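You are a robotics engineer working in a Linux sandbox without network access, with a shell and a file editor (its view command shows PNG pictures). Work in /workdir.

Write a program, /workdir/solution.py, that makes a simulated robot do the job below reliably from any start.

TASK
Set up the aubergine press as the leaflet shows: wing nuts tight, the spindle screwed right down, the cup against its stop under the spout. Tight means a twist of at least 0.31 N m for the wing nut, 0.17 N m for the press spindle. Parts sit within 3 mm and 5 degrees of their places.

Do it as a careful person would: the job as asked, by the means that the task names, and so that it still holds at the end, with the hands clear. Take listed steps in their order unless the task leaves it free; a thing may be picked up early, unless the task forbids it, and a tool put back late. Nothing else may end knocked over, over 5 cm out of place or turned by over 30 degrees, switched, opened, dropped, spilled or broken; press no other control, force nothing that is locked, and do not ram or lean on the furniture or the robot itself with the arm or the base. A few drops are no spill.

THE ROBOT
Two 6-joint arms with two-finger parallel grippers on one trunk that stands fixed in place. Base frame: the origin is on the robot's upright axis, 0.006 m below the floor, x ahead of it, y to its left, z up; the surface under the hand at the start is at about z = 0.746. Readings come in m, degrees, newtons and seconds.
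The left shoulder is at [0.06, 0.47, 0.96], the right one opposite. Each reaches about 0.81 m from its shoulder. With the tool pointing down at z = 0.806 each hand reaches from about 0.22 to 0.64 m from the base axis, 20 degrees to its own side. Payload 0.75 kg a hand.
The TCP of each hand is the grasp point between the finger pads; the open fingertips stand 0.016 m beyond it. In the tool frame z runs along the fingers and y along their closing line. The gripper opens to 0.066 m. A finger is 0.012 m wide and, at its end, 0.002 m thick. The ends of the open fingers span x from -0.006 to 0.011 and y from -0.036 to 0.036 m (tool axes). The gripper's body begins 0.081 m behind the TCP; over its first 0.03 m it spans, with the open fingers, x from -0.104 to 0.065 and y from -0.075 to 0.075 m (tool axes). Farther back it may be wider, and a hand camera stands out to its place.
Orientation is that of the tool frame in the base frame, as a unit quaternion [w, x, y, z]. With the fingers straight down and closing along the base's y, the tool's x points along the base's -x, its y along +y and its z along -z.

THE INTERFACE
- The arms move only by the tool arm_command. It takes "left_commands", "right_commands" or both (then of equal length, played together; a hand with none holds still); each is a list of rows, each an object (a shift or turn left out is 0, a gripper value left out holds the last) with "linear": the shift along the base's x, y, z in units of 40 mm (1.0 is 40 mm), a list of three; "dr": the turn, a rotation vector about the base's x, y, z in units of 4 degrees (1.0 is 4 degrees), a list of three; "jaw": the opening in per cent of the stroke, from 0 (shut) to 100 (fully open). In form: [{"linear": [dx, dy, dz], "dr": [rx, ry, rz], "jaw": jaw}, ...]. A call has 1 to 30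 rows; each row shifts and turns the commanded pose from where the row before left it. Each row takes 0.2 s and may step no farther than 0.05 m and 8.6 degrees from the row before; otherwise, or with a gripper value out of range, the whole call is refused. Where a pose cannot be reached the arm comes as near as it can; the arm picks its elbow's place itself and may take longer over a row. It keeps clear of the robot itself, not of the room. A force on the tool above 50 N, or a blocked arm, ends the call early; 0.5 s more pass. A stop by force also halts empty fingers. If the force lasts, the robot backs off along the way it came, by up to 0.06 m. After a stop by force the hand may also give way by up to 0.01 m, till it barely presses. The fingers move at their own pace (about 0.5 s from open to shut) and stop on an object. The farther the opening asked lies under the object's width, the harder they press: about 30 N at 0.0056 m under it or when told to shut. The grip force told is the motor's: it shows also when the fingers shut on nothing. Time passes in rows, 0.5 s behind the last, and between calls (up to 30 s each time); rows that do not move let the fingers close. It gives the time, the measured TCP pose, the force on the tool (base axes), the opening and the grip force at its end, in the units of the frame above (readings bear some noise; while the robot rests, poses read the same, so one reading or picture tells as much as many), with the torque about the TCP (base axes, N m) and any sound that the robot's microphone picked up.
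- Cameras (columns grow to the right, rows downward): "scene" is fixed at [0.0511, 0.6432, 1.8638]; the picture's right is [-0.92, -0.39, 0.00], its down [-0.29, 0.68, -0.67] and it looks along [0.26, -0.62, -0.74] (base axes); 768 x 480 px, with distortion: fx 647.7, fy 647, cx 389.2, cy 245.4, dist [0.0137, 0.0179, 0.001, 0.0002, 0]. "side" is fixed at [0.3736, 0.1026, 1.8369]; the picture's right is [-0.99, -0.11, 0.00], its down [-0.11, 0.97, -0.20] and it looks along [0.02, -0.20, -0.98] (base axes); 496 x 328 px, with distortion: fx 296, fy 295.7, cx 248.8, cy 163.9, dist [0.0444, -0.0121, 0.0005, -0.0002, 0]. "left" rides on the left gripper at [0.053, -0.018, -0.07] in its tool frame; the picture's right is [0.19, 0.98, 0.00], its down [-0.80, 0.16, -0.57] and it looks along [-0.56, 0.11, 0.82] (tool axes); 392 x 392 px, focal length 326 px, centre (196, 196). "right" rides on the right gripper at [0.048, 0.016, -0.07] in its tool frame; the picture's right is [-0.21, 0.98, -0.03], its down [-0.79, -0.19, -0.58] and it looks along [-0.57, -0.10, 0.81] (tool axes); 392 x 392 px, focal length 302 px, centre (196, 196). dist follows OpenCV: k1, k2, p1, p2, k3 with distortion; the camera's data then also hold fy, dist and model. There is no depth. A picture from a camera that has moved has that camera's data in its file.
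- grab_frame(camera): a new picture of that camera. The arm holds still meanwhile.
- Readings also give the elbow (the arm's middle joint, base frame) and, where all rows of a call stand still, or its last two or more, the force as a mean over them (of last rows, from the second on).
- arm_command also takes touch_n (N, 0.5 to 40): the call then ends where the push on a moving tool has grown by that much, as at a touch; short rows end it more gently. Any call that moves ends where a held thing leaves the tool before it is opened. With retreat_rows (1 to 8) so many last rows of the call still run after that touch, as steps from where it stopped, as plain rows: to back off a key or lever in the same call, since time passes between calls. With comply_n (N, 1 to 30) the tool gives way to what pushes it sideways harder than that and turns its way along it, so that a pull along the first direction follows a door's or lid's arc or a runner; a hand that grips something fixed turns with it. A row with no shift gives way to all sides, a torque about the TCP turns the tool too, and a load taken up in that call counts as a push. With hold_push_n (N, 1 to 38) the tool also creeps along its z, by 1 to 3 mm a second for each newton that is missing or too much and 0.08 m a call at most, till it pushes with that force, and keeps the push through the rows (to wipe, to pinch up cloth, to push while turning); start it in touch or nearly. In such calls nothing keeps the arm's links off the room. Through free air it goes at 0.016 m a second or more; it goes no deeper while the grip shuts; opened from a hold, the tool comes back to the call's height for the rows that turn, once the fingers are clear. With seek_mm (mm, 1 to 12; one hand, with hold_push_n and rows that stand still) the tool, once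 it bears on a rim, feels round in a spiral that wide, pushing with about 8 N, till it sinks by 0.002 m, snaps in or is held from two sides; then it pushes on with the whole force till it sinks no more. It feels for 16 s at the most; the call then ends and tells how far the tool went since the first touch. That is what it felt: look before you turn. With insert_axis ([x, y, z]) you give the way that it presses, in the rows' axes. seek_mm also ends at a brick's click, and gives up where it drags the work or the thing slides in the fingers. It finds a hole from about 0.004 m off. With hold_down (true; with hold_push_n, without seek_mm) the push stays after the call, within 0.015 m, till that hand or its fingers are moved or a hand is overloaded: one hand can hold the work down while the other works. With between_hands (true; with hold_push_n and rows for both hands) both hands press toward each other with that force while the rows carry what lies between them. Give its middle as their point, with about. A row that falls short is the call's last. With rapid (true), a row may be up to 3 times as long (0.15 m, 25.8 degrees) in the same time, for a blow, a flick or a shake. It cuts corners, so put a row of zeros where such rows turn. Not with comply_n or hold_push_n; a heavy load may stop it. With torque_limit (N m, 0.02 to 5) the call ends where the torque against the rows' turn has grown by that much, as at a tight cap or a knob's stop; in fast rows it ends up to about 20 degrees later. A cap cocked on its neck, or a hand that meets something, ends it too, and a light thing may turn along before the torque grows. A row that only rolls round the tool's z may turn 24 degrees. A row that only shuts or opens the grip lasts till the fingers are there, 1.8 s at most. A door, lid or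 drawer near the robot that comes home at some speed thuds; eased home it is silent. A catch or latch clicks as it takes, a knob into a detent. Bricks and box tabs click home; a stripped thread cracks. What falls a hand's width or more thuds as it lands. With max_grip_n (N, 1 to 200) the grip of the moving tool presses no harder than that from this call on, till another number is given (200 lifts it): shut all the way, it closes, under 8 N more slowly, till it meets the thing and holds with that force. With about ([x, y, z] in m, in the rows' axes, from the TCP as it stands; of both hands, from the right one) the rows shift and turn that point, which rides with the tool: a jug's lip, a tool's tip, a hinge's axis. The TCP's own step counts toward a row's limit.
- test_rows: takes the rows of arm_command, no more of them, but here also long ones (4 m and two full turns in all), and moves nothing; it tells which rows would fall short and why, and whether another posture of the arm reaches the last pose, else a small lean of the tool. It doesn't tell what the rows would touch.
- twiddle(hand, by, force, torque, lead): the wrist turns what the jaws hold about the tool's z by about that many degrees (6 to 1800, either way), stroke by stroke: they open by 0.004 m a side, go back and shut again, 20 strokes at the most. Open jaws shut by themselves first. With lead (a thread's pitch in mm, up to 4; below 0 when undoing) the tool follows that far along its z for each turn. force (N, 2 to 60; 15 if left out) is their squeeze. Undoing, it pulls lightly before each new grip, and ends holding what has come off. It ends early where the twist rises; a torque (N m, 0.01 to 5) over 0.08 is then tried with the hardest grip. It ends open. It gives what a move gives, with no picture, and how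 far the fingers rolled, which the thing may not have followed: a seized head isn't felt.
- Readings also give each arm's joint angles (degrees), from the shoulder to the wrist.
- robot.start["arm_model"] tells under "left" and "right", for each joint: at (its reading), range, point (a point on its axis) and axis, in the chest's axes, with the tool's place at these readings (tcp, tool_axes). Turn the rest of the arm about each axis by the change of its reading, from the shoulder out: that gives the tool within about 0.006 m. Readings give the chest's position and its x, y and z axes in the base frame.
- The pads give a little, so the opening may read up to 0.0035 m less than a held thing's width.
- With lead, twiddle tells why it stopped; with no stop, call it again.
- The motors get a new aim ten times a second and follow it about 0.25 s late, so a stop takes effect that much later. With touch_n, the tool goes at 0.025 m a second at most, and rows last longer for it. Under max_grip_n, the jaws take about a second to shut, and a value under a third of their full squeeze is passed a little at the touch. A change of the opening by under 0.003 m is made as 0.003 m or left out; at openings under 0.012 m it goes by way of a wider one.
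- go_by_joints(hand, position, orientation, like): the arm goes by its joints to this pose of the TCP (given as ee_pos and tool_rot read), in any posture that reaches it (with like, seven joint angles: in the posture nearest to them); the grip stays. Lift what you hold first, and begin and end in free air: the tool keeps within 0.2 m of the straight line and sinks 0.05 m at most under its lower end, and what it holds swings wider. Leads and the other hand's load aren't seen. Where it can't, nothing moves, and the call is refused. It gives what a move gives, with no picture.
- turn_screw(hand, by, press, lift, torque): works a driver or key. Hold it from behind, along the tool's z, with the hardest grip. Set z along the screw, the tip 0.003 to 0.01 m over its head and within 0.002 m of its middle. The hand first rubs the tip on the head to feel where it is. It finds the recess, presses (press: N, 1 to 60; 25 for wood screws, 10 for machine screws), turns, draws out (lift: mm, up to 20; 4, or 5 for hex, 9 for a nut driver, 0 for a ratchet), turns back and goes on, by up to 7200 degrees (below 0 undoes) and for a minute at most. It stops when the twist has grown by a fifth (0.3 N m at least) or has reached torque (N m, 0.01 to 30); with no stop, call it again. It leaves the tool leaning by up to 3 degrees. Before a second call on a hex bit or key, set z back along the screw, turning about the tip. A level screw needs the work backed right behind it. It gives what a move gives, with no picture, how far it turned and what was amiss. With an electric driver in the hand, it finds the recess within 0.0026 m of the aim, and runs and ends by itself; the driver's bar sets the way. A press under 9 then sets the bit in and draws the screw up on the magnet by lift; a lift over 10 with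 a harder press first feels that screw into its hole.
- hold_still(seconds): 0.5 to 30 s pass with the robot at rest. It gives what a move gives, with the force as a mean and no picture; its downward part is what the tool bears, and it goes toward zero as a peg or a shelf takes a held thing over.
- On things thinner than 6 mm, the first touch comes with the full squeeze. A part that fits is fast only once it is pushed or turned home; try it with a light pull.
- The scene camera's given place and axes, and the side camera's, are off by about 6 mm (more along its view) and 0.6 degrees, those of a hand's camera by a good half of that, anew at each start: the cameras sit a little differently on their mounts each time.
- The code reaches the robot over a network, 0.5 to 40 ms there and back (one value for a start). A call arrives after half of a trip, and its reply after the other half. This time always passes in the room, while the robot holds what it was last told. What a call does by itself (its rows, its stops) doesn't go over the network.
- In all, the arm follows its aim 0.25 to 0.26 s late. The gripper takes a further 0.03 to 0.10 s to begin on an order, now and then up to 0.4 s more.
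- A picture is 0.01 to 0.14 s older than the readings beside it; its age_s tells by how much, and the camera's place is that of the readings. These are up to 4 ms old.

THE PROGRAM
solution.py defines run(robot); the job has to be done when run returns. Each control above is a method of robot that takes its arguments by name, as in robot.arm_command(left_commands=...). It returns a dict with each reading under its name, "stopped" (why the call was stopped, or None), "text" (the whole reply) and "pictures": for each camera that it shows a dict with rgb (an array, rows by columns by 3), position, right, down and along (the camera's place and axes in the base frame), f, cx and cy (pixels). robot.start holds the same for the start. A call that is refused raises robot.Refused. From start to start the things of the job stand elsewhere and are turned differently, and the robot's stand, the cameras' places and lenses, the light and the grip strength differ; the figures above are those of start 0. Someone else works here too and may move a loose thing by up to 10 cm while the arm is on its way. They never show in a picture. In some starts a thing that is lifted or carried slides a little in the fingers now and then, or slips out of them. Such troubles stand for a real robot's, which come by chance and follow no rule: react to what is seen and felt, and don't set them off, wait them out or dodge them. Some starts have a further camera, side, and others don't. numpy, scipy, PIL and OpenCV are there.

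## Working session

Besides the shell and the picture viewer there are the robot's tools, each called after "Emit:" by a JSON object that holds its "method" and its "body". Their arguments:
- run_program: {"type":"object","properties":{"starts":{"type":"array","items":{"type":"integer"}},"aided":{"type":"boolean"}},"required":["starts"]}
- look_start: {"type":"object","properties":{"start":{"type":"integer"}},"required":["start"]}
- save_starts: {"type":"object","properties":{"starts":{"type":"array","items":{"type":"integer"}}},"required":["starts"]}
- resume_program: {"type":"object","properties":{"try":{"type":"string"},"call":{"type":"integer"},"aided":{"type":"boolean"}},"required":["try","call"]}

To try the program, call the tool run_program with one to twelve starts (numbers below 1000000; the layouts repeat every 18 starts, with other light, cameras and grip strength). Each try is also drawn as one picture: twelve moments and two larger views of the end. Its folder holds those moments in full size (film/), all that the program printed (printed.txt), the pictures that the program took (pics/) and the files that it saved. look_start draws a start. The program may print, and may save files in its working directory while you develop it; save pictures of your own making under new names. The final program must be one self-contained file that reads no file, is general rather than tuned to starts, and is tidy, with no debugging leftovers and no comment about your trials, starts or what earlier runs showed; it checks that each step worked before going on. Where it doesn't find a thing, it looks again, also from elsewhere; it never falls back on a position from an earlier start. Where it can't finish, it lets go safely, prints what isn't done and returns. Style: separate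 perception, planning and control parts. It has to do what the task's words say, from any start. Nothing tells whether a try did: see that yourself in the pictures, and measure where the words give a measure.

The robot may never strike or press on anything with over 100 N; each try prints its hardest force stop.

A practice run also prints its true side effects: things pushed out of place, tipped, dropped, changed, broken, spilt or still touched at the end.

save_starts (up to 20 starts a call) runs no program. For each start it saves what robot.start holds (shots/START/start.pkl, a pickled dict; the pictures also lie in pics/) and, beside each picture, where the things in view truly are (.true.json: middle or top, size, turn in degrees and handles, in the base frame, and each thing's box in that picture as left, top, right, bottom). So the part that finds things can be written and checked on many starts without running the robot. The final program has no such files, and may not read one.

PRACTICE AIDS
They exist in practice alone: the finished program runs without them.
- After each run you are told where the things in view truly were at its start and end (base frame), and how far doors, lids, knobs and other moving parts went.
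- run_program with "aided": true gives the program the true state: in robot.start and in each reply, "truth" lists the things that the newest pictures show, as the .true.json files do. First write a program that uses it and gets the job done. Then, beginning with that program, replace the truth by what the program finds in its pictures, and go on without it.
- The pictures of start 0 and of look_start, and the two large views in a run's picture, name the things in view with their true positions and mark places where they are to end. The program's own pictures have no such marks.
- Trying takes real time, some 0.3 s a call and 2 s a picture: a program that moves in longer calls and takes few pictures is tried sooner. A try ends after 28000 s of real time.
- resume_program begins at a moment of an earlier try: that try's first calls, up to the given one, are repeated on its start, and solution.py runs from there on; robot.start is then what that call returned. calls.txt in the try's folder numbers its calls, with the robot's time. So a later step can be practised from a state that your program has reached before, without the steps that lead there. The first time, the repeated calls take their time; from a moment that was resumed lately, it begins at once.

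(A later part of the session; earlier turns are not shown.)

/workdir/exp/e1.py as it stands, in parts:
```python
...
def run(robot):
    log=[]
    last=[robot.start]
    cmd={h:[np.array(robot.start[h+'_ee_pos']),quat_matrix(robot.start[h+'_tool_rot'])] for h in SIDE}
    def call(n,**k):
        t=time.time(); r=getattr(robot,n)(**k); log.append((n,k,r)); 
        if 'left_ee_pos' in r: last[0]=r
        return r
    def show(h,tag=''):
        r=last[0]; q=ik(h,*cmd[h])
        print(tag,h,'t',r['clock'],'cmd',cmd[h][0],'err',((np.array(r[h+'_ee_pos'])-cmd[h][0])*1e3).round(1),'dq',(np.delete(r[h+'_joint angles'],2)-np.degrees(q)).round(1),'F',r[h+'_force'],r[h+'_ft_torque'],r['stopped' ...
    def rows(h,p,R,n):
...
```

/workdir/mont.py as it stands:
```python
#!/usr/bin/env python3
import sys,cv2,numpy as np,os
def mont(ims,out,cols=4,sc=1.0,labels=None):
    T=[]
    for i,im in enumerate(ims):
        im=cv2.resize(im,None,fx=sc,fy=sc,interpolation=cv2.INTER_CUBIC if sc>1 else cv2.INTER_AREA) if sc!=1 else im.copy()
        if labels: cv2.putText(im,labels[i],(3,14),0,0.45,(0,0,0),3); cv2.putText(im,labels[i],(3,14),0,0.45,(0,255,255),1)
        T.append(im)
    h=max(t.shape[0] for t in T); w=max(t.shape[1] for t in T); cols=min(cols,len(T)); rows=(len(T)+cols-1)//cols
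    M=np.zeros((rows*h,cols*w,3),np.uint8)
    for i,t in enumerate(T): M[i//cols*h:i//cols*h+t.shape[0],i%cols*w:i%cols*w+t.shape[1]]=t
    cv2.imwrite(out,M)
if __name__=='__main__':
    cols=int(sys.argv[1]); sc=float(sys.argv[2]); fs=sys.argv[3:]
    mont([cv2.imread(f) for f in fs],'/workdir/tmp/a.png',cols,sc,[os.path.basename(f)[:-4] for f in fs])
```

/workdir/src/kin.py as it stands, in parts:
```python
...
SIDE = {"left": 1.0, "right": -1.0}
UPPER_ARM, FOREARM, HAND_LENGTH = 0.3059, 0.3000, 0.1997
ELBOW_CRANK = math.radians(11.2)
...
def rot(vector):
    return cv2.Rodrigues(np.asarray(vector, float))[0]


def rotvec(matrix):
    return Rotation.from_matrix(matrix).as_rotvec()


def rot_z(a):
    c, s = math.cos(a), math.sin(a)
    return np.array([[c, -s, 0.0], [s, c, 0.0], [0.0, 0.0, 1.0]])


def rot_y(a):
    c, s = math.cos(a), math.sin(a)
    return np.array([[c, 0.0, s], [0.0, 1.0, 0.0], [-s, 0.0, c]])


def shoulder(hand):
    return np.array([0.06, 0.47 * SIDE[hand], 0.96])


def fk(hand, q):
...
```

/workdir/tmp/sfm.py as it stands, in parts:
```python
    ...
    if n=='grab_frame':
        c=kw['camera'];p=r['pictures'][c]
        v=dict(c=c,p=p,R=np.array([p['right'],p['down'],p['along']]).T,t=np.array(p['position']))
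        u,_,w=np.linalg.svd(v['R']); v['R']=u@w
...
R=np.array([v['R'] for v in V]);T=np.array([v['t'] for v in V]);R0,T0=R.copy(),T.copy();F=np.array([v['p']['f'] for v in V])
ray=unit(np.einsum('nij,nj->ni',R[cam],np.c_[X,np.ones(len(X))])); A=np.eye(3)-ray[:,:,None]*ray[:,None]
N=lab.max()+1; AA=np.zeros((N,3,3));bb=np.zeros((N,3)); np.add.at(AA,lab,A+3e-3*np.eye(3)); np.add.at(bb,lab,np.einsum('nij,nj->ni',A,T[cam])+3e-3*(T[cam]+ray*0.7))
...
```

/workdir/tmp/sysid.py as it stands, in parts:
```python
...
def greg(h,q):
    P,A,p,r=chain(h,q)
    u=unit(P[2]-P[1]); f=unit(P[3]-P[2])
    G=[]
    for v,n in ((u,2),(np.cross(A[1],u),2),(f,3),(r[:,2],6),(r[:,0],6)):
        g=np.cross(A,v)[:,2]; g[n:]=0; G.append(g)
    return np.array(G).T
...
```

```bash
cd /workdir; for s in 1 2 7; do python3 tmp/sfm.py $s | tail -2; done; cat > tmp/fitm.py <<'E'
import sys,pickle,json,time; sys.path.insert(0,'src'); sys.path.insert(0,'tmp')
from kin import *
from sysid import greg
np.set_printoptions(precision=2,suppress=True,linewidth=220)
def grav(h,q): return greg(h,q)@np.array([7.5,0,3.5,0.75,-0.06])
for mode in sys.argv[1:]:
  print('=====',mode)
  for s in (0,1,2,7):
    V=pickle.load(open(f'tmp/sfm{s}.pkl','rb'))
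    for h in SIDE:
        W=[v for v in V if v['c']==h and v['n']>150]
        for v in W:
            v['g']=grav(h,v['q']); v['p0'],v['r0']=fk(h,v['q'])
        def res(x):
            o=[]
            for v in W:
                q=v['q']+x[:6]
                if 'g' in mode: q=q+x[18:24]*v['g']/[1,7,4,.7,.7,.06]
                if 'b' in mode: q=q+x[24:30]*np.sign(v['dq'])
                if 's' in mode: q=q+x[30:36]*np.tanh(v['g']/0.05)
                if 'l' in mode: q=q+x[36:42]*v['q']
                p,r=fk(h,q)
                Rc=r@rot(x[6:9])@v['r0'].T@v['R0']; Tc=p+r@(x[9:12]+v['r0'].T@(v['T0']-v['p0']))
                G=rot(x[12:15]*[0,0,0]); Tc=G@Tc+x[15:18]; Rc=G@Rc
                o.append(np.r_[(Tc-v['T'])*1e3,np.degrees(rotvec(Rc@v['R'].T))*8])
            return np.array(o)
        x=least_squares(lambda x:np.r_[res(x).ravel(),x*30],np.zeros(42),loss='soft_l1').x; e=res(x)
        print(s,h[0],len(W),'mm',e[:,:3].std(0),'deg',e[:,3:].std(0)/8,'off',np.degrees(x[:6]),'he',np.degrees(x[6:9]),(x[9:12]*1e3).round(1),'T',(x[15:18]*1e3).round(1))
        if mode!='-': print('      ',*[(k,np.degrees(x[18+6*i:24+6*i]).round(2).tolist()) for i,k in enumerate('gbsl') if k in mode])
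E
python3 tmp/fitm.py - g gbs
```

```text
plane [ -5.51  -2.78 750.23] 1477
ba 16.70172691345215 4370 24548 0.29473368424863633 0.7831595241974906
plane [ -1.71   5.39 742.51] 1534
ba 17.06617021560669 4268 23669 0.2886154028804701 0.7869787485740842
plane [ -9.13  -0.74 746.89] 1495
ba 14.691533327102661 4409 25594 0.2893477773635745 0.7848714542470892
===== -
0 l 33 mm [0.59 0.46 0.92] deg [0.17 0.08 0.04] off [-0.22  0.12 -0.04  0.46 -0.36 -0.77] he [-0.11 -0.1   0.73] [-2.   5.8  0.4] T [-4.8 -6.  -2.7]
0 r 32 mm [0.39 0.51 0.44] deg [0.03 0.08 0.05] off [ 1.56 -0.    0.15 -4.91  0.12  0.69] he [-0.15  0.31  0.62] [-1.2 -1.6  4.8] T [-0.6  1.4 -2.6]
1 l 26 mm [0.31 0.25 0.41] deg [0.04 0.05 0.02] off [ 0.19  0.21 -0.29 -0.88  0.18  2.66] he [-0.45  0.29 -2.62] [-6.2 -0.3  4.9] T [-2.5 -2.   0.2]
1 r 33 mm [0.51 0.49 0.68] deg [0.11 0.07 0.05] off [-0.71  0.1  -0.17  2.26 -2.83  1.37] he [ 0.35 -0.25  1.29] [-6.5  1.7  3.6] T [-11.1  -4.    0.8]
2 l 25 mm [0.39 0.46 0.6 ] deg [0.09 0.06 0.03] off [-0.01  0.1   0.13  0.94 -1.08  1.8 ] he [ 0.16  0.18 -1.84] [-7.8  4.1  7.3] T [-0.8  4.5  1.2]
2 r 32 mm [0.31 0.34 0.49] deg [0.04 0.07 0.03] off [-0.98  0.17 -0.33  2.29  0.43 -1.45] he [ 0.25 -0.04 -1.31] [ 5.2 -4.1 -2.3] T [-2.3  1.9  0.1]
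7 l 33 mm [0.37 0.35 0.55] deg [0.12 0.04 0.02] off [ 0.3   0.08 -0.08  0.15  1.53 -0.52] he [ 0.05 -0.1   0.55] [ 5.3  0.3 -0.5] T [ 7.1 -0.8  2.2]
7 r 29 mm [1.   0.66 1.88] deg [0.17 0.14 0.07] off [ 1.85  0.6  -0.07 -7.05 -2.14 -0.46] he [ 0.22  0.13 -0.56] [-3.5 -1.7  4.4] T [-10.4   2.6   2.2]
===== g
0 l 33 mm [0.6  0.46 0.91] deg [0.16 0.06 0.04] off [-0.24  0.12  0.29  0.45 -0.37 -0.78] he [-0.1   0.01  0.74] [-1.9  5.8 -0.1] T [-4.8 -6.  -3.6]
       ('g', [0.0, 0.01, 0.45, 0.29, 0.01, -0.1])
0 r 32 mm [0.41 0.51 0.42] deg [0.03 0.08 0.05] off [ 1.57 -0.05  0.32 -4.91  0.1   0.7 ] he [-0.14  0.32  0.62] [-1.1 -1.7  4.8] T [-0.5  1.4 -2.6]
       ('g', [0.0, -0.04, 0.17, 0.02, -0.08, -0.16])
1 l 26 mm [0.3  0.25 0.4 ] deg [0.04 0.04 0.02] off [ 0.19  0.18 -0.59 -0.87  0.19  2.65] he [-0.45  0.3  -2.62] [-6.2 -0.3  4.9] T [-2.6 -2.   0. ]
       ('g', [-0.0, -0.02, -0.32, 0.02, 0.05, -0.04])
1 r 33 mm [0.5  0.49 0.67] deg [0.11 0.06 0.05] off [-0.71  0.11  0.11  2.27 -2.83  1.36] he [ 0.36 -0.28  1.3 ] [-6.5  1.7  3.5] T [-11.   -4.    0.9]
       ('g', [-0.0, 0.01, 0.3, -0.07, -0.03, -0.26])
2 l 25 mm [0.4  0.44 0.62] deg [0.08 0.06 0.03] off [-0.    0.02  0.07  0.94 -1.05  1.81] he [ 0.16  0.2  -1.84] [-7.8  4.1  7.2] T [-0.7  4.5  0.9]
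       ('g', [0.0, -0.07, -0.06, 0.05, 0.08, 0.15])
2 r 32 mm [0.32 0.34 0.49] deg [0.04 0.07 0.03] off [-0.97  0.17 -0.21  2.3   0.42 -1.44] he [ 0.26 -0.01 -1.31] [ 5.2 -4.1 -2.4] T [-2.3  1.8 -0.1]
       ('g', [-0.0, 0.0, 0.15, 0.1, 0.01, -0.04])
7 l 33 mm [0.35 0.35 0.53] deg [0.11 0.04 0.03] off [ 0.31  0.05 -0.37  0.15  1.53 -0.52] he [ 0.06 -0.14  0.54] [ 5.2  0.3 -0.2] T [ 7.  -0.8  2.6]
       ('g', [0.0, -0.03, -0.35, -0.11, -0.01, 0.0])
7 r 29 mm [0.93 0.7  1.88] deg [0.17 0.12 0.07] off [ 1.86  0.33 -0.59 -7.03 -2.13 -0.46] he [ 0.23  0.1  -0.55] [-3.7 -1.6  5. ] T [-10.2   2.7   2.6]
       ('g', [-0.0, -0.24, -0.67, -0.05, -0.03, -0.24])
===== gbs
0 l 33 mm [0.6  0.46 0.89] deg [0.15 0.06 0.04] off [-0.24  0.08  0.1   0.45 -0.36 -0.78] he [-0.09  0.04  0.74] [-1.9  5.7 -0.1] T [-4.9 -6.  -3.7]
       ('g', [0.0, 0.06, 0.38, 0.38, 0.17, -0.03]) ('b', [-0.01, -0.02, -0.03, -0.03, 0.0, -0.01]) ('s', [-0.0, -0.08, -0.1, -0.02, -0.05, -0.08])
0 r 32 mm [0.36 0.45 0.42] deg [0.03 0.08 0.05] off [ 1.57 -0.01  0.15 -4.91  0.09  0.69] he [-0.15  0.32  0.63] [-1.2 -1.6  4.8] T [-0.7  1.3 -2.6]
       ('g', [-0.0, -0.03, 0.16, 0.07, -0.16, -0.03]) ('b', [-0.03, -0.02, -0.02, 0.01, 0.0, -0.0]) ('s', [0.0, 0.01, -0.15, -0.02, 0.03, -0.04])
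1 l 26 mm [0.31 0.25 0.4 ] deg [0.04 0.04 0.02] off [ 0.19  0.09 -0.29 -0.86  0.2   2.66] he [-0.46  0.3  -2.62] [-6.2 -0.3  4.9] T [-2.5 -2.   0. ]
       ('g', [0.0, -0.04, -0.3, 0.05, 0.07, 0.0]) ('b', [0.0, 0.01, 0.01, 0.02, 0.0, -0.01]) ('s', [-0.0, -0.09, 0.29, -0.01, -0.01, -0.02])
1 r 33 mm [0.5  0.49 0.67] deg [0.1  0.07 0.05] off [-0.7   0.06  0.06  2.25 -2.84  1.38] he [ 0.35 -0.26  1.3 ] [-6.4  1.7  3.6] T [-10.9  -4.1   0.9]
       ('g', [-0.0, 0.03, 0.32, -0.22, -0.02, -0.09]) ('b', [0.0, 0.01, 0.0, 0.01, 0.02, -0.0]) ('s', [0.0, -0.06, -0.06, 0.07, -0.02, -0.14])
2 l 25 mm [0.4  0.47 0.63] deg [0.08 0.06 0.03] off [-0.03  0.04  0.01  0.93 -1.05  1.8 ] he [ 0.17  0.22 -1.83] [-7.8  4.1  7.1] T [-0.8  4.4  0.7]
       ('g', [0.0, -0.01, -0.08, 0.04, 0.23, 0.05]) ('b', [0.0, -0.01, -0.03, -0.03, -0.02, -0.0]) ('s', [-0.0, -0.04, -0.01, 0.04, -0.04, 0.05])
2 r 32 mm [0.31 0.35 0.51] deg [0.04 0.06 0.03] off [-0.98  0.07 -0.09  2.31  0.44 -1.46] he [ 0.27 -0.01 -1.3 ] [ 5.2 -4.1 -2.5] T [-2.3  1.9 -0.2]
       ('g', [-0.0, -0.02, 0.17, 0.09, 0.04, -0.04]) ('b', [0.0, -0.02, -0.01, 0.0, -0.03, 0.0]) ('s', [0.0, -0.07, 0.09, 0.0, 0.01, -0.02])
7 l 33 mm [0.33 0.32 0.51] deg [0.11 0.04 0.03] off [ 0.31 -0.   -0.15  0.16  1.52 -0.52] he [ 0.06 -0.14  0.54] [ 5.2  0.3 -0.2] T [ 7.1 -0.8  2.6]
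       ('g', [0.0, -0.1, -0.29, -0.2, -0.09, -0.01]) ('b', [0.01, 0.0, 0.03, 0.03, 0.01, 0.0]) ('s', [0.0, 0.0, 0.15, 0.03, 0.03, 0.01])
7 r 29 mm [0.93 0.68 1.88] deg [0.15 0.13 0.06] off [ 1.87  0.15 -0.33 -7.04 -2.14 -0.45] he [ 0.21  0.11 -0.55] [-3.8 -1.7  4.8] T [-10.4   2.6   2.5]
       ('g', [-0.0, -0.32, -0.7, 0.49, -0.21, -0.14]) ('b', [-0.01, -0.03, 0.02, -0.0, 0.02, 0.02]) ('s', [-0.0, -0.15, 0.33, -0.13, 0.07, -0.15])
```

```bash
cd /workdir; cat > tmp/fitm2.py <<'E'
import sys,pickle,json,time; sys.path.insert(0,'src'); sys.path.insert(0,'tmp')
from kin import *
from sysid import greg
np.set_printoptions(precision=2,suppress=True,linewidth=220)
def grav(h,q): return greg(h,q)@np.array([7.5,0,3.5,0.75,-0.06])
def fkx(h,q,L):
    m=-SIDE[h]; p=shoulder(h).copy(); r=np.eye(3)
    steps=[(rot_z(m*q[0]),[0,0,0]),(rot_y(q[1]),UPPER_ARM*rot_y(ELBOW_CRANK)[:,2]),(rot_y(q[2]),[0,0,.2]),(rot_z(m*q[3]),[0,0,.1]),(rot_y(q[4]),[0,0,.1047]),(rot_z(m*q[5]),[0,0,.095])]
    for (R,t),l in zip(steps,L):
        p=p+r@l[:3]; r=r@rot(l[3:])@R; p=p+r@t
    return p,r
for mode in sys.argv[1:]:
  print('=====',mode)
  for s in (0,1,2,7):
    V=pickle.load(open(f'tmp/sfm{s}.pkl','rb'))
    for h in SIDE:
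        W=[v for v in V if v['c']==h and v['n']>150]
        for v in W:
            v['g']=grav(h,v['q']); v['p0'],v['r0']=fk(h,v['q'])
        M=np.zeros((6,6)); M[0,:3]=1
        if 't' in mode: M[0,3:5]=1
        if 'L' in mode: M[:,:3]=1
        if 'A' in mode: M[:,3:]=1
        def res(x):
            o=[]
            for v in W:
                q=v['q']+x[:6]
                if 'g' in mode: q=q+x[12:18]*v['g']/[1,7,4,.7,.7,.06]
                if 'l' in mode: q=q+x[18:24]*v['q']
                p,r=fkx(h,q,x[25:].reshape(6,6)*M)
                Rc=r@rot(x[6:9])@v['r0'].T@v['R0']; Tc=p+r@(x[9:12]+v['r0'].T@(v['T0']-v['p0']))
                if 'S' in mode: Tc=Tc+x[24]*(Tc-shoulder(h))
                o.append(np.r_[(Tc-v['T'])*1e3,np.degrees(rotvec(Rc@v['R'].T))*8])
            return np.array(o)
        x=least_squares(lambda x:np.r_[res(x).ravel(),x*30],np.zeros(61),loss='soft_l1').x; e=res(x)
        print(s,h[0],len(W),'mm',e[:,:3].std(0),'deg',e[:,3:].std(0)/8,'off',np.degrees(x[:6]),'he',np.degrees(x[6:9]),(x[9:12]*1e3).round(1),'T',(x[25:28]*1e3).round(1),np.degrees(x[28:30]),'S %.4f'%x[24])
        if 'g' in mode: print('      g',np.degrees(x[12:18]))
E
python3 tmp/fitm2.py t tS tSg tSLA
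```

```text
===== t
0 l 33 mm [0.55 0.47 0.54] deg [0.05 0.07 0.03] off [-0.26  0.38  0.09  0.68 -0.36 -0.77] he [-0.05 -0.05  0.75] [-1.8  5.8  0.5] T [-3.4 -5.7 -2.9] [-0.03 -0.52] S 0.0000
0 r 32 mm [0.42 0.38 0.27] deg [0.03 0.03 0.05] off [ 1.53 -0.09  0.15 -4.74  0.09  0.69] he [-0.16  0.33  0.63] [-1.4 -1.6  4.8] T [-0.4  0.6 -2.5] [-0.22 -0.02] S -0.0000
1 l 26 mm [0.32 0.25 0.36] deg [0.03 0.04 0.02] off [ 0.21  0.14 -0.32 -0.92  0.17  2.66] he [-0.46  0.27 -2.63] [-6.2 -0.3  4.9] T [-2.9 -1.9  0.4] [0.04 0.14] S -0.0000
1 r 33 mm [0.44 0.43 0.41] deg [0.05 0.06 0.04] off [-0.73 -0.08 -0.31  2.11 -2.81  1.33] he [ 0.36 -0.25  1.28] [-6.6  1.9  3.4] T [-12.2  -3.6   0.7] [-0.02  0.36] S -0.0000
2 l 25 mm [0.39 0.44 0.51] deg [0.04 0.06 0.02] off [-0.03  0.23  0.2   1.1  -1.1   1.81] he [ 0.21  0.24 -1.82] [-7.7  4.   7.3] T [0.1 4.8 0.9] [-0.01 -0.31] S -0.0000
2 r 32 mm [0.28 0.36 0.49] deg [0.03 0.05 0.03] off [-0.97  0.15 -0.34  2.17  0.45 -1.46] he [ 0.26 -0.04 -1.32] [ 5.1 -4.  -2.3] T [-2.6  2.5  0.1] [0.12 0.09] S 0.0000
7 l 33 mm [0.36 0.34 0.37] deg [0.03 0.03 0.02] off [ 0.33 -0.1  -0.16 -0.01  1.53 -0.53] he [ 0.02 -0.12  0.52] [ 5.1  0.3 -0.5] T [ 6.2 -1.1  2.3] [-0.01  0.34] S 0.0000
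7 r 29 mm [0.71 0.51 0.83] deg [0.06 0.1  0.06] off [ 1.85  0.67  0.25 -6.49 -2.22 -0.44] he [ 0.17  0.1  -0.47] [-3.8 -1.8  5. ] T [-8.   0.5  3.2] [-0.38 -0.61] S 0.0000
===== tS
0 l 33 mm [0.51 0.43 0.54] deg [0.05 0.07 0.03] off [-0.26  0.53 -0.04  0.68 -0.37 -0.77] he [-0.05 -0.05  0.75] [-1.7  5.8  0.7] T [-3.1 -5.9 -2.1] [-0.04 -0.54] S -0.0030
0 r 32 mm [0.21 0.27 0.26] deg [0.03 0.03 0.05] off [ 1.53  0.07  0.05 -4.73  0.06  0.68] he [-0.15  0.33  0.64] [-1.4 -1.6  5.1] T [ 0.1  1.  -1.1] [-0.21 -0.04] S -0.0039
1 l 26 mm [0.3  0.23 0.37] deg [0.03 0.04 0.02] off [ 0.21  0.05 -0.26 -0.92  0.18  2.69] he [-0.46  0.27 -2.61] [-6.3 -0.3  4.8] T [-3.  -1.7 -0.2] [0.05 0.14] S 0.0017
1 r 33 mm [0.41 0.42 0.4 ] deg [0.05 0.06 0.04] off [-0.74 -0.01 -0.36  2.11 -2.82  1.33] he [ 0.36 -0.26  1.28] [-6.6  2.   3.5] T [-11.9  -3.5   1.2] [-0.01  0.35] S -0.0017
2 l 25 mm [0.38 0.43 0.49] deg [0.04 0.06 0.02] off [-0.03  0.15  0.26  1.1  -1.09  1.81] he [ 0.2   0.24 -1.82] [-7.7  4.   7.2] T [-0.   5.   0.4] [ 0.   -0.31] S 0.0016
2 r 32 mm [0.27 0.35 0.49] deg [0.03 0.05 0.03] off [-0.97  0.18 -0.35  2.17  0.44 -1.46] he [ 0.27 -0.04 -1.31] [ 5.1 -4.  -2.3] T [-2.5  2.5  0.3] [0.12 0.08] S -0.0009
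7 l 33 mm [0.3  0.28 0.28] deg [0.03 0.03 0.02] off [ 0.33 -0.26 -0.02 -0.01  1.54 -0.53] he [ 0.02 -0.12  0.52] [ 5.   0.3 -0.6] T [ 5.7 -0.8  1.3] [0.   0.36] S 0.0037
7 r 29 mm [0.62 0.47 0.77] deg [0.06 0.1  0.05] off [ 1.87  0.49  0.35 -6.49 -2.17 -0.43] he [ 0.16  0.11 -0.47] [-3.8 -1.9  4.6] T [-8.5  0.   1.5] [-0.4  -0.59] S 0.0044
===== tSg
0 l 33 mm [0.51 0.43 0.53] deg [0.05 0.06 0.03] off [-0.26  0.49  0.59  0.68 -0.4  -0.76] he [-0.05 -0.06  0.74] [-1.6  5.8  0.6] T [-3.  -6.  -2.1] [-0.04 -0.54] S -0.0025
      g [ 0.   -0.01  0.63 -0.01 -0.09  0.02]
0 r 32 mm [0.22 0.27 0.26] deg [0.03 0.03 0.05] off [ 1.54  0.04 -0.09 -4.72  0.07  0.69] he [-0.15  0.35  0.64] [-1.5 -1.6  5.1] T [ 0.2  1.  -1.2] [-0.21 -0.04] S -0.0040
      g [ 0.   -0.02 -0.14  0.06  0.05 -0.09]
1 l 26 mm [0.29 0.23 0.36] deg [0.03 0.04 0.02] off [ 0.2   0.05 -0.51 -0.92  0.2   2.67] he [-0.46  0.3  -2.61] [-6.3 -0.3  4.7] T [-3.1 -1.7 -0.5] [0.05 0.15] S 0.0016
      g [ 0.   -0.01 -0.24  0.09  0.06 -0.01]
1 r 33 mm [0.41 0.41 0.4 ] deg [0.05 0.06 0.04] off [-0.73 -0.01 -0.55  2.11 -2.8   1.34] he [ 0.36 -0.26  1.28] [-6.6  1.9  3.5] T [-11.9  -3.5   1.2] [-0.01  0.35] S -0.0018
      g [ 0.   -0.01 -0.19  0.    0.02 -0.16]
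2 l 25 mm [0.39 0.41 0.49] deg [0.04 0.06 0.02] off [-0.02  0.09  0.4   1.1  -1.1   1.82] he [ 0.2   0.23 -1.83] [-7.7  4.   7.2] T [0.1 4.9 0.5] [-0.01 -0.31] S 0.0017
      g [ 0.   -0.06  0.11 -0.04 -0.03  0.16]
2 r 32 mm [0.28 0.35 0.49] deg [0.03 0.05 0.03] off [-0.97  0.18 -0.36  2.17  0.44 -1.46] he [ 0.27 -0.02 -1.31] [ 5.2 -4.  -2.4] T [-2.5  2.5  0.1] [0.12 0.08] S -0.0008
      g [ 0.    0.01  0.02  0.09  0.02 -0.01]
7 l 33 mm [0.29 0.28 0.26] deg [0.03 0.03 0.02] off [ 0.33 -0.26 -0.38 -0.01  1.57 -0.54] he [ 0.02 -0.09  0.52] [ 5.   0.3 -0.8] T [ 5.6 -0.8  1. ] [0.01 0.38] S 0.0035
      g [-0.    0.01 -0.33  0.1   0.08 -0.04]
7 r 29 mm [0.63 0.5  0.77] deg [0.05 0.08 0.05] off [ 1.87  0.37  0.01 -6.49 -2.1  -0.43] he [ 0.16  0.11 -0.47] [-3.9 -1.9  4.6] T [-8.3  0.1  1.3] [-0.4 -0.6] S 0.0038
      g [ 0.   -0.11 -0.38  0.02  0.17 -0.22]
===== tSLA
0 l 33 mm [0.45 0.42 0.48] deg [0.05 0.07 0.03] off [-0.07  0.11  0.09  0.2  -0.12 -0.52] he [-0.05 -0.05  0.52] [-1.6  5.7  0.4] T [-3.  -6.  -0.5] [-0.06 -0.52] S -0.0015
0 r 32 mm [0.2  0.24 0.21] deg [0.03 0.03 0.04] off [ 0.56  0.03  0.02 -1.59  0.01  0.44] he [-0.14  0.35  0.42] [-1.7 -1.9  2.4] T [ 0.   0.9 -0.1] [-0.22 -0.03] S -0.0011
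1 l 26 mm [0.28 0.22 0.29] deg [0.02 0.04 0.02] off [ 0.05 -0.03 -0.04 -0.29  0.05  1.79] he [-0.46  0.26 -1.78] [-6.2  0.2  2.6] T [-3.3 -1.8 -0.3] [0.06 0.14] S -0.0005
1 r 33 mm [0.42 0.38 0.38] deg [0.04 0.06 0.02] off [-0.18 -0.07 -0.09  0.67 -0.94  0.9 ] he [ 0.39 -0.25  0.85] [-6.5  1.4  1.8] T [-11.6  -3.6   0.3] [-0.02  0.35] S -0.0003
2 l 25 mm [0.34 0.38 0.46] deg [0.04 0.05 0.02] off [ 0.03  0.08  0.08  0.32 -0.36  1.19] he [ 0.2   0.26 -1.22] [-7.7  4.5  3.8] T [0.4 5.1 0.9] [-0.01 -0.3 ] S 0.0006
2 r 32 mm [0.25 0.34 0.45] deg [0.03 0.05 0.03] off [-0.32 -0.02 -0.05  0.73  0.15 -0.96] he [ 0.28 -0.04 -0.86] [ 5.  -3.5 -1.1] T [-2.5  2.7  0.4] [0.12 0.07] S -0.0010
7 l 33 mm [0.27 0.25 0.25] deg [0.02 0.03 0.02] off [ 0.14 -0.06 -0.05  0.01  0.51 -0.35] he [ 0.03 -0.12  0.33] [ 5.   0.  -0.1] T [ 5.6 -0.9  0.5] [0.   0.36] S -0.0005
7 r 29 mm [0.6  0.38 0.76] deg [0.06 0.09 0.04] off [ 0.6   0.15  0.14 -2.17 -0.69 -0.28] he [ 0.23  0.12 -0.31] [-3.5 -1.9  2.7] T [-8.7 -0.5  1.2] [-0.4  -0.58] S -0.0007
```

```bash
cd /workdir; cat > src/a_geom.py <<'E'
"""Sets up the aubergine press with two soft six-joint arms.

Parts of this file: geometry, shapes, perception, planning, control, and the job itself.
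Lengths are in metres and angles in radians unless a name says otherwise.
"""
import itertools
import math

import cv2
import numpy as np
from scipy import ndimage, sparse
from scipy.optimize import least_squares
from scipy.sparse.csgraph import connected_components
from scipy.spatial import ConvexHull
from scipy.spatial.transform import Rotation

DEG = math.pi / 180
MM = 1e-3
UP = np.array([0.0, 0.0, 1.0])
SIDE = {"left": 1.0, "right": -1.0}
OTHER = {"left": "right", "right": "left"}


class Trouble(Exception):
    """A step did not work out."""


# ======================================================================================
# Geometry and kinematics
# ======================================================================================

UPPER_ARM, FOREARM, HAND_LENGTH = 0.3059, 0.3000, 0.1997
ELBOW_CRANK = 11.2 * DEG
JOINT_LOW = np.array([-175.0, -104.0, 2.0, -175.0, -105.0, -175.0]) * DEG
JOINT_HIGH = np.array([175.0, 70.0, 178.0, 175.0, 126.0, 175.0]) * DEG


def norm(v):
    return np.linalg.norm(v, axis=-1)


def unit(v):
    v = np.asarray(v, float)
    return v / np.maximum(np.linalg.norm(v, axis=-1, keepdims=True), 1e-12)


def level(v):
    return np.asarray(v, float) * [1.0, 1.0, 0.0]


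def bearing(v):
    return math.atan2(v[1], v[0])


def along(heading):
    return np.array([math.cos(heading), math.sin(heading), 0.0])


def wrap(angle, period=2 * math.pi):
    return (angle + period / 2) % period - period / 2


def rot(vector):
    return cv2.Rodrigues(np.asarray(vector, float))[0]


def rotvec(matrix):
    return Rotation.from_matrix(matrix).as_rotvec()


def rot_z(a):
    c, s = math.cos(a), math.sin(a)
    return np.array([[c, -s, 0.0], [s, c, 0.0], [0.0, 0.0, 1.0]])


def rot_y(a):
    c, s = math.cos(a), math.sin(a)
    return np.array([[c, 0.0, s], [0.0, 1.0, 0.0], [-s, 0.0, c]])


def skew(v):
    s = np.zeros(v.shape + (3,))
    s[..., 0, 1], s[..., 0, 2], s[..., 1, 2] = -v[..., 2], v[..., 1], -v[..., 0]
    return s - np.swapaxes(s, -1, -2)


class Pose:
    """A rigid frame: origin p, axes in the columns of r."""

    def __init__(self, p=(0.0, 0.0, 0.0), r=None):
        self.p = np.array(p, float)
        self.r = np.eye(3) if r is None else r

    def __matmul__(self, other):
        if isinstance(other, Pose):
            return Pose(self.p + self.r @ other.p, self.r @ other.r)
        return np.asarray(other, float) @ self.r.T + self.p

    def inverse(self):
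        return Pose(-self.r.T @ self.p, self.r.T)

    def local(self, points):
        return (points - self.p) @ self.r

    def shifted(self, by):
        return Pose(self.p + by, self.r)

    def turned(self, vector, about=None):
        r = rot(vector)
        return Pose(self.p if about is None else about + r @ (self.p - about), r @ self.r)

    def minus(self, other):
        """The shift and the turn that lead from the other frame to this one."""
        return np.concatenate([self.p - other.p, rotvec(self.r @ other.r.T)])

    @property
    def yaw(self):
        return bearing(self.r[:, 0])

    @property
    def tilt(self):
        return math.acos(max(-1.0, min(1.0, self.r[2, 2])))


def tool_axes(heading, lean, roll=0.0):
    """Fingers leaning from straight down toward the heading; without roll they close level."""
    return rot_z(heading) @ rot_y(math.pi - lean) @ rot_z(roll)


def shoulder(hand):
    return np.array([0.06, 0.47 * SIDE[hand], 0.96])


def skeleton(hand, q):
    """Elbow, wrist and tool pose of the nominal arm."""
    m = -SIDE[hand]
    waist = rot_z(m * q[0])
    elbow = shoulder(hand) + UPPER_ARM * (waist @ rot_y(q[1] + ELBOW_CRANK))[:, 2]
    forearm = waist @ rot_y(q[1] + q[2])
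    wrist = elbow + FOREARM * forearm[:, 2]
    r = forearm @ rot_z(m * q[3]) @ rot_y(q[4]) @ rot_z(m * q[5])
    return elbow, wrist, Pose(wrist + HAND_LENGTH * r[:, 2], r)


def forward(hand, q):
    return skeleton(hand, q)[2]


def inverse(hand, tool):
    """Joints of the nominal arm, elbow up; beyond its reach the arm comes out stretched."""
    m = -SIDE[hand]
    w = tool.p - HAND_LENGTH * tool.r[:, 2] - shoulder(hand)
    d = math.sqrt(w @ w)
    c = max(-1.0, min(1.0, (d * d - UPPER_ARM ** 2 - FOREARM ** 2) / (2 * UPPER_ARM * FOREARM)))
    bend = math.acos(c)
    q1 = math.acos(w[2] / d) - math.atan2(FOREARM * math.sin(bend), UPPER_ARM + FOREARM * c) - ELBOW_CRANK
    q2 = bend + ELBOW_CRANK
    e = (rot_z(bearing(w)) @ rot_y(q1 + q2)).T @ tool.r
    return np.array([m * bearing(w), q1, q2, m * math.atan2(e[1, 2], e[0, 2]),
                     math.acos(max(-1.0, min(1.0, e[2, 2]))), m * math.atan2(e[2, 1], -e[2, 0])])


def read_pose(reply, hand):
    w, x, y, z = reply[hand + "_tool_rot"]
    return Pose(reply[hand + "_ee_pos"], Rotation.from_quat([x, y, z, w]).as_matrix())
E
cat > src/c_calib.py <<'E'


# ======================================================================================
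# Perception: cameras, and calibration of arms and cameras from the pictures
# ======================================================================================

def given_camera(picture):
    u, _, vt = np.linalg.svd(np.array([picture["right"], picture["down"], picture["along"]], float).T)
    return Pose(picture["position"], u @ vt)


class View:
    """One picture as an ideal pinhole camera takes it, with the arms' state at that time."""

    def __init__(self, name, picture, joints, openings):
        self.name, self.joints, self.openings = name, joints, openings
        self.rgb = np.ascontiguousarray(picture["rgb"], np.uint8)
        self.size = np.array(self.rgb.shape[1::-1])
        self.given_f = self.f = float(picture["f"])
        self.centre = np.array([picture["cx"], picture["cy"]], float) - 0.5
        self.pose = given_camera(picture)
        self.cache = {}
        if picture.get("dist") is not None:
            ideal = np.array([[self.f, 0, self.centre[0]], [0, self.f, self.centre[1]], [0, 0, 1]])
            real = ideal.copy()
            real[1, 1] = picture.get("fy", self.f)
            maps = cv2.initUndistortRectifyMap(real, np.array(picture["dist"], float), None, ideal,
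                                               tuple(map(int, self.size)), cv2.CV_32FC1)
            self.rgb = cv2.remap(self.rgb, *maps, cv2.INTER_CUBIC, borderMode=cv2.BORDER_REPLICATE)

    def project(self, points):
        c = self.pose.local(points)
        pixels = self.centre + self.f * c[..., :2] / np.maximum(c[..., 2:], 1e-3)
        return np.where(c[..., 2:] > 0.01, pixels, -1e4)

    def rays(self, pixels):
        flat = (pixels - self.centre) / self.f
        return unit(np.concatenate([flat, np.ones_like(flat[..., :1])], -1) @ self.pose.r.T)

    def contains(self, pixels, margin=3):
        return np.all((pixels >= margin) & (pixels <= self.size - 1 - margin), axis=-1)

    def derivative(self, points):
        """Pixel motion for each metre that the points move, n x 2 x 3."""
        c = self.pose.local(points)
        z = np.maximum(c[:, 2], 0.02)
        d = np.zeros((len(c), 2, 3))
        d[:, 0, 0] = d[:, 1, 1] = 1 / z
        d[:, :, 2] = -c[:, :2] / z[:, None] ** 2
        return self.f * d @ self.pose.r.T


class Rig:
    """Where arms and cameras truly are, given their readings.

    Errors of a camera: shift, turn, focal length. A hand adds its base's shift and tilt and
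    its six joint offsets.
    """

    FIXED_SPREAD = np.array([6 * MM, 6 * MM, 12 * MM] + [0.6 * DEG] * 3 + [0.004])
    HAND_SPREAD = np.array([5 * MM] * 3 + [0.3 * DEG] * 3 + [0.004] + [6 * MM, 6 * MM, 3 * MM] + [0.4 * DEG] * 2
                           + [a * DEG for a in (1.5, 0.6, 0.6, 5, 3, 3)])

    def __init__(self, start):
        self.mounts, self.errors = {}, {}
        self.table = None
        for name, picture in start["pictures"].items():
            self.add_camera(name, picture, start)

    def add_camera(self, name, picture, reply):
        given = given_camera(picture)
        self.mounts[name] = read_pose(reply, name).inverse() @ given if name in SIDE else given
        self.errors[name] = np.zeros(len(self.spread(name)))

    def spread(self, name):
        return self.HAND_SPREAD if name in SIDE else self.FIXED_SPREAD

    def base(self, hand):
        e = self.errors[hand]
        return Pose().turned([e[10], e[11], 0.0], shoulder(hand)).shifted(e[7:10])

    def tool(self, hand, q):
        return self.base(hand) @ forward(hand, q + self.errors[hand][12:])

    def limbs(self, hand, q):
        """Shoulder, elbow and wrist, and the tool's pose."""
        elbow, wrist, tool = skeleton(hand, q + self.errors[hand][12:])
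        base = self.base(hand)
        return base @ np.array([shoulder(hand), elbow, wrist]), base @ tool

    def joints(self, hand, tool):
        return inverse(hand, self.base(hand).inverse() @ tool) - self.errors[hand][12:]

    def mount(self, name):
        e = self.errors[name]
        return self.mounts[name] @ Pose(e[:3], rot(e[3:6]))

    def camera(self, name, joints):
        return self.tool(name, joints[name]) @ self.mount(name) if name in SIDE else self.mount(name)

    def view(self, name, picture, joints, openings):
        if name in SIDE:
            joints = {**joints, name: inverse(name, given_camera(picture) @ self.mounts[name].inverse())}
        return self.place(View(name, picture, joints, openings))

    def place(self, view):
        view.pose = self.camera(view.name, view.joints)
        view.f = view.given_f * (1 + self.errors[view.name][6])
        return view

    def sensitivity(self, view):
        """How the camera's place, turn and focal length follow its errors, 7 x n."""
        errors, step = self.errors[view.name], 1e-5
        columns = np.zeros((7, len(errors)))
        for i in range(len(errors)):
            errors[i] += step
            moved = self.camera(view.name, view.joints)
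            errors[i] -= step
            spin = moved.r @ view.pose.r.T
            columns[:6, i] = np.array([*(moved.p - view.pose.p), spin[2, 1], spin[0, 2], spin[1, 0]]) / step
        columns[6, 6] = 1.0
        return columns


def features(view):
    if "features" not in view.cache:
        grey = cv2.cvtColor(view.rgb, cv2.COLOR_RGB2GRAY)
        bright = max(np.percentile(grey, 90), 20)
        lit = cv2.morphologyEx((grey > 0.3 * bright).astype(np.uint8), cv2.MORPH_CLOSE, np.ones((15, 15)))
        sift = cv2.SIFT_create(1500 if view.name in SIDE else 4000, 3, 0.004 * bright / 170, 12, 1.6, True)
        keys, codes = sift.detectAndCompute(grey, cv2.erode(lit, np.ones((11, 11))))
        if codes is None:
            codes = np.ones((0, 128), np.float32)
        view.cache["features"] = (np.array([k.pt for k in keys]).reshape(-1, 2),
                                  np.sqrt(codes / np.maximum(codes.sum(1, keepdims=True), 1)))
    return view.cache["features"]


def match_pair(a, b, slack):
    """Pairs of features of two views whose rays meet within the slack angle."""
    (pa, ca), (pb, cb) = features(a), features(b)
    none = np.zeros((0, 2), int)
    if min(len(pa), len(pb)) < 20 or a.pose.r[:, 2] @ b.pose.r[:, 2] < 0.2:
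        return none
    baseline = b.pose.p - a.pose.p
    planes = unit(np.cross(baseline, a.rays(pa))).astype(np.float32)
    apart = np.abs(planes @ b.rays(pb).T.astype(np.float32))
    limit = slack * (1 + 0.1 / max(norm(baseline), 0.01))
    likeness = (ca @ cb.T) * (apart < max(limit, 0.03))
    rows, best, back = np.arange(len(pa)), likeness.argmax(1), likeness.argmax(0)
    first = likeness[rows, best]
    likeness[rows, best] = 0
    sure = (1 - first < 0.6 * (1 - likeness.max(1))) & (back[best] == rows) & (apart[rows, best] < limit)
    rows = rows[sure & (first > 0.88)]
    if len(rows) < 10:
        return none
    if slack > 1 * DEG:
        _, agree = cv2.findEssentialMat((pa[rows] - a.centre) / a.f, (pb[best[rows]] - b.centre) / b.f,
                                        np.eye(3), cv2.USAC_FAST, 0.99, 1.2 / 330)
        if agree is None or agree.sum() < 10:
            return none
        rows = rows[agree[:, 0] > 0]
    return np.column_stack([rows, best[rows]])


class Bundle:
    """Adjusts the rig's errors, and the points that several pictures share, until all agree."""

    def __init__(self, rig, views, slack):
        self.rig, self.views = rig, views
        first = np.cumsum([0] + [len(features(v)[0]) for v in views])
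        links = np.vstack([match_pair(views[i], views[j], slack) + first[[i, j]]
                           for i, j in itertools.combinations(range(len(views)), 2)])
        if len(links) < 100:
            raise Trouble("the pictures have too little in common to calibrate the arms")
        graph = sparse.coo_matrix((np.ones(len(links)), links.T), shape=(first[-1], first[-1]))
        track = connected_components(graph, directed=False)[1]
        shared = np.bincount(track)[track] >= 2
        self.seen_in = np.repeat(np.arange(len(views)), np.diff(first))[shared]
        self.pixels = np.vstack([features(v)[0] for v in views])[shared]
        self.track = np.unique(track[shared], return_inverse=True)[1]
        self.points = self.triangulate()
        self.on_table = np.zeros(len(self.points), bool)
        self.misses = None

    def total(self, values):
        sums = np.zeros((self.track.max() + 1,) + values.shape[1:])
        np.add.at(sums, self.track, values)
        return sums

    def triangulate(self):
        rays = np.vstack([v.rays(self.pixels[self.seen_in == i]) for i, v in enumerate(self.views)])
        eyes = np.array([v.pose.p for v in self.views])[self.seen_in]
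        across = np.eye(3) - rays[:, :, None] * rays[:, None]
        pull = 2e-4
        aims = np.einsum("nij,nj->ni", across, eyes) + pull * (eyes + 0.6 * rays)
        return np.linalg.solve(self.total(across + pull * np.eye(3)), self.total(aims)[..., None])[..., 0]

    def find_table(self):
        """Marks the points on the table's top; they tell which way is up."""
        p = self.points
        near = (p[:, 0] > 0.22) & (p[:, 0] < 0.9) & (abs(p[:, 1]) < 0.6) & (abs(p[:, 2] - 0.745) < 0.05)
        near &= self.total(1.0 * (self.misses < 1.0)) >= 2
        if near.sum() < 20:
            raise Trouble("the table was not found")
        basis = np.column_stack([p[:, :2], np.ones(len(p))])
        plane = least_squares(lambda a: basis[near] @ a - p[near, 2], [0.0, 0.0, np.median(p[near, 2])],
                              loss="cauchy", f_scale=1.5 * MM).x
        self.on_table = near & (abs(basis @ plane - p[:, 2]) < 2 * MM)
        self.rig.table = float(np.median(p[self.on_table, 2]))

    def step(self, scale):
        """One robust Gauss-Newton step; misses beyond the scale (pixels) count less and less."""
        rig, names = self.rig, sorted({v.name for v in self.views})
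        first = dict(zip(names, np.cumsum([0] + [len(rig.errors[n]) for n in names])))
        count = sum(len(rig.errors[n]) for n in names) + 1
        miss = np.zeros((len(self.track), 2))
        by_point, by_error = np.zeros(miss.shape + (3,)), np.zeros(miss.shape + (count,))
        for i, view in enumerate(self.views):
            mine = self.seen_in == i
            points = self.points[self.track[mine]]
            pixels, d = view.project(points), view.derivative(points)
            by_camera = np.concatenate([-d, d @ skew(points - view.pose.p), (pixels - view.centre)[..., None]], 2)
            columns = rig.sensitivity(view)
            by_error[mine, :, first[view.name]:first[view.name] + columns.shape[1]] = by_camera @ columns
            miss[mine], by_point[mine] = pixels - self.pixels[mine], d
        self.misses = norm(miss)
        weight = ((self.misses < 300) / np.hypot(scale, self.misses))[:, None]
        miss, by_point, by_error = miss * weight, by_point * weight[..., None], by_error * weight[..., None]
        flat = by_error.reshape(-1, count)
        stiffness = np.concatenate([rig.spread(n) ** -2.0 for n in names] + [[1.0]])
        h_errors = flat.T @ flat + np.diag(stiffness)
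        g_errors = flat.T @ miss.ravel() + stiffness * np.concatenate([rig.errors[n] for n in names] + [[0.0]])
        transposed = by_point.transpose(0, 2, 1)
        h_points = self.total(transposed @ by_point) + np.eye(3)
        h_mixed = self.total(transposed @ by_error)
        g_points = self.total((transposed @ miss[..., None])[..., 0])
        if self.on_table.any():
            height = self.points[:, 2] - rig.table
            pull = self.on_table / ((1.5 * MM) ** 2 + height ** 2)
            h_points[:, 2, 2] += pull
            h_mixed[:, 2, -1] -= pull
            h_errors[-1, -1] += pull.sum()
            g_points[:, 2] += pull * height
            g_errors[-1] -= pull @ height
        loose = np.linalg.inv(h_points)
        carried = (loose @ h_mixed).reshape(-1, count)
        change = -np.linalg.solve(h_errors - h_mixed.reshape(-1, count).T @ carried,
                                  g_errors - carried.T @ g_points.ravel())
        self.points -= np.clip((loose @ (g_points + h_mixed @ change)[..., None])[..., 0], -0.15, 0.15)
        for name in names:
            rig.errors[name] += change[first[name]:first[name] + len(rig.errors[name])]
        if self.on_table.any():
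            rig.table += change[-1]
        for view in self.views:
            rig.place(view)


def calibrate(rig, views):
    """Calibrates the rig; gives the number of features that agree for each camera."""
    for slack, scales in ((9 * DEG, np.geomspace(25, 0.7, 18)), (0.5 * DEG, np.geomspace(2, 0.5, 4))):
        bundle = Bundle(rig, views, slack)
        for scale in scales:
            bundle.step(scale)
        bundle.find_table()
        for _ in range(4):
            bundle.step(0.5)
    agreeing = np.array([v.name for v in views])[bundle.seen_in[bundle.misses < 1.0]]
    return {name: int((agreeing == name).sum()) for name in rig.errors}
E
cat > lib.py <<'E'
import glob,pickle,json,time,sys,os
_src=''.join(open(f).read() for f in sorted(glob.glob('/workdir/src/[a-z]_*.py')))
open('/workdir/tmp/all.py','w').write(_src)
exec(compile(_src,'/workdir/tmp/all.py','exec'))
np.set_printoptions(precision=2,suppress=True,linewidth=220)
from mont import mont
E
cat > tmp/t.py <<'E'
import sys; sys.path.insert(0,'/workdir')
from lib import *
def load(s):
    st,log=pickle.load(open(f'runs/004_start{s}/log.pkl','rb'))
    rig=Rig(st); V=[]
    for n,kw,r,cmd in log:
        if n=='arm_command': last=r
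        if n=='grab_frame':
            c=kw['camera']; V.append(rig.view(c,r['pictures'][c],{h:inverse(h,read_pose(last,h)) for h in SIDE},{h:last[h+'_opening'] for h in SIDE}))
    return st,rig,V
for s in (0,1,2,7):
    st,rig,V=load(s); t=time.time(); print(calibrate(rig,V),rig.table,time.time()-t)
    for n,e in rig.errors.items(): print(n,e[:3]*1e3,e[3:6]/DEG,'%.4f'%e[6],e[7:10]*1e3,e[10:]/DEG)
    for v in V: v.cache={}
    pickle.dump((rig,V,st['truth']),open(f'tmp/cal{s}.pkl','wb'))
    st,r2,V2=load(s); t=time.time(); print(calibrate(r2,V2[:2]+V2[2::3]),r2.table,time.time()-t)
    for h in SIDE:
        d=np.array([rig.tool(h,v.joints[h]).minus(r2.tool(h,v.joints[h])) for v in V if v.name==h]); print(h,d[:,:3].mean(0)*1e3,d[:,:3].std(0)*1e3,d[:,3:].mean(0)/DEG)
    q=np.array([v.joints[v.name] for v in V if v.name=='left']); print('quant',np.abs(np.exp(1j*q*4096).mean(0)))
E
python3 tmp/t.py
```

```text
{'scene': 595, 'right': 11521, 'left': 11680, 'side': 201} 0.7454082035421482 53.101858139038086
scene [-3.56  1.81 -9.02] [-0.04  0.07 -0.27] -0.0015 [] []
right [-1.99 -1.98  5.16] [0.34 0.05 0.07] 0.0000 [ 0.19 -0.07  0.29] [-0.31  0.08  1.37 -0.04 -0.01 -4.72  0.07  1.3 ]
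left [4.58 1.69 2.49] [-0.03  0.04  0.03] 0.0003 [-1.16 -2.18 -0.65] [-0.06 -0.57 -0.15  0.67 -0.16  0.69 -0.41 -1.53]
side [ 2.08 -1.53 -5.  ] [-0.17 -0.31  0.12] -0.0014 [] []
{'scene': 658, 'right': 3829, 'left': 4448, 'side': 216} 0.745261309776992 8.01321268081665
left [ 0.86  0.44 -0.04] [0.05 0.14 0.07] [ 0.01 -0.01  0.03]
right [0.48 0.47 0.45] [0.05 0.04 0.12] [ 0.   -0.05  0.04]
quant [0.06 0.11 0.05 0.24 0.14 0.2 ]
{'scene': 608, 'right': 11516, 'left': 12112, 'side': 238} 0.749692949676546 37.97601556777954
scene [ 1.53 -3.23  2.37] [ 0.41  0.17 -0.29] 0.0027 [] []
right [2.25 2.43 6.48] [-0.32 -0.24 -0.15] 0.0000 [-6.64 -1.94  0.11] [-0.04  0.14 -0.57 -0.03 -0.32  2.16 -2.8   2.63]
left [0.41 1.44 7.03] [0.12 0.4  0.25] 0.0010 [ 0.59 -1.3  -0.71] [ 0.05  0.03  0.06 -0.06 -0.13 -0.94  0.13  5.26]
side [ 3.5   0.37 -3.87] [-0.01 -0.05 -0.09] -0.0006 [] []
{'scene': 563, 'right': 3470, 'left': 3566, 'side': 202} 0.7491314152123434 7.09041690826416
left [-0.82  0.82  0.11] [0.09 0.05 0.08] [-0.03  0.02  0.02]
right [-0.78  0.72  0.22] [0.21 0.21 0.1 ] [ 0.01 -0.02  0.07]
quant [0.19 0.08 0.07 0.14 0.15 0.18]
{'scene': 521, 'right': 12346, 'left': 10011, 'side': 336} 0.7413767913677756 52.96739912033081
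scene [-1.77 -1.08  3.81] [-0.26  0.22 -0.48] 0.0005 [] []
right [-3.77 -2.11 -4.28] [-0.09 -0.2  -0.17] 0.0005 [ 2.01 -1.88 -0.5 ] [ 0.14  0.06 -0.6   0.16 -0.36  2.18  0.46 -2.78]
left [ 3.14  1.56 10.62] [ 0.26 -0.1  -0.13] 0.0010 [-2.04  1.06  0.21] [ 0.05 -0.35 -0.4   0.33  0.09  1.1  -1.1   3.6 ]
side [ 0.06 -0.78 -5.76] [ 0.09 -0.03 -0.01] 0.0004 [] []
{'scene': 512, 'right': 4119, 'left': 3250, 'side': 294} 0.7411465880807329 7.279604434967041
left [-1.07  0.08  0.41] [0.16 0.17 0.05] [ 0.03 -0.01  0.06]
right [-0.08  0.56 -0.02] [0.12 0.18 0.04] [-0.   -0.01  0.07]
quant [0.11 0.14 0.09 0.27 0.12 0.12]
{'scene': 691, 'right': 10478, 'left': 12408, 'side': 425} 0.741550531928165 50.71534729003906
scene [ 5.02 -6.3   5.57] [-0.18 -0.16  0.15] -0.0019 [] []
right [-1.04 -0.93  6.17] [-0.03 -0.1  -0.09] 0.0013 [-4.53  5.22  1.13] [-0.5  -0.59  2.11  0.64  0.14 -6.5  -2.14 -0.9 ]
left [ 0.57 -3.55 -3.52] [-0.11 -0.03 -0.01] 0.0006 [ 6.12  1.57 -1.27] [-0.05  0.31  0.05 -0.3   0.02 -0.    1.52 -1.05]
side [1.03 1.51 3.85] [-0.13 -0.33 -0.29] -0.0014 [] []
{'scene': 749, 'right': 2694, 'left': 4663, 'side': 465} 0.7414361676689853 8.534998893737793
left [-1.68  1.08 -0.2 ] [0.09 0.17 0.09] [-0.01 -0.04 -0.  ]
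right [-1.14  1.04 -0.06] [0.12 0.28 0.17] [-0.02  0.06  0.03]
quant [0.22 0.09 0.28 0.02 0.13 0.02]
```

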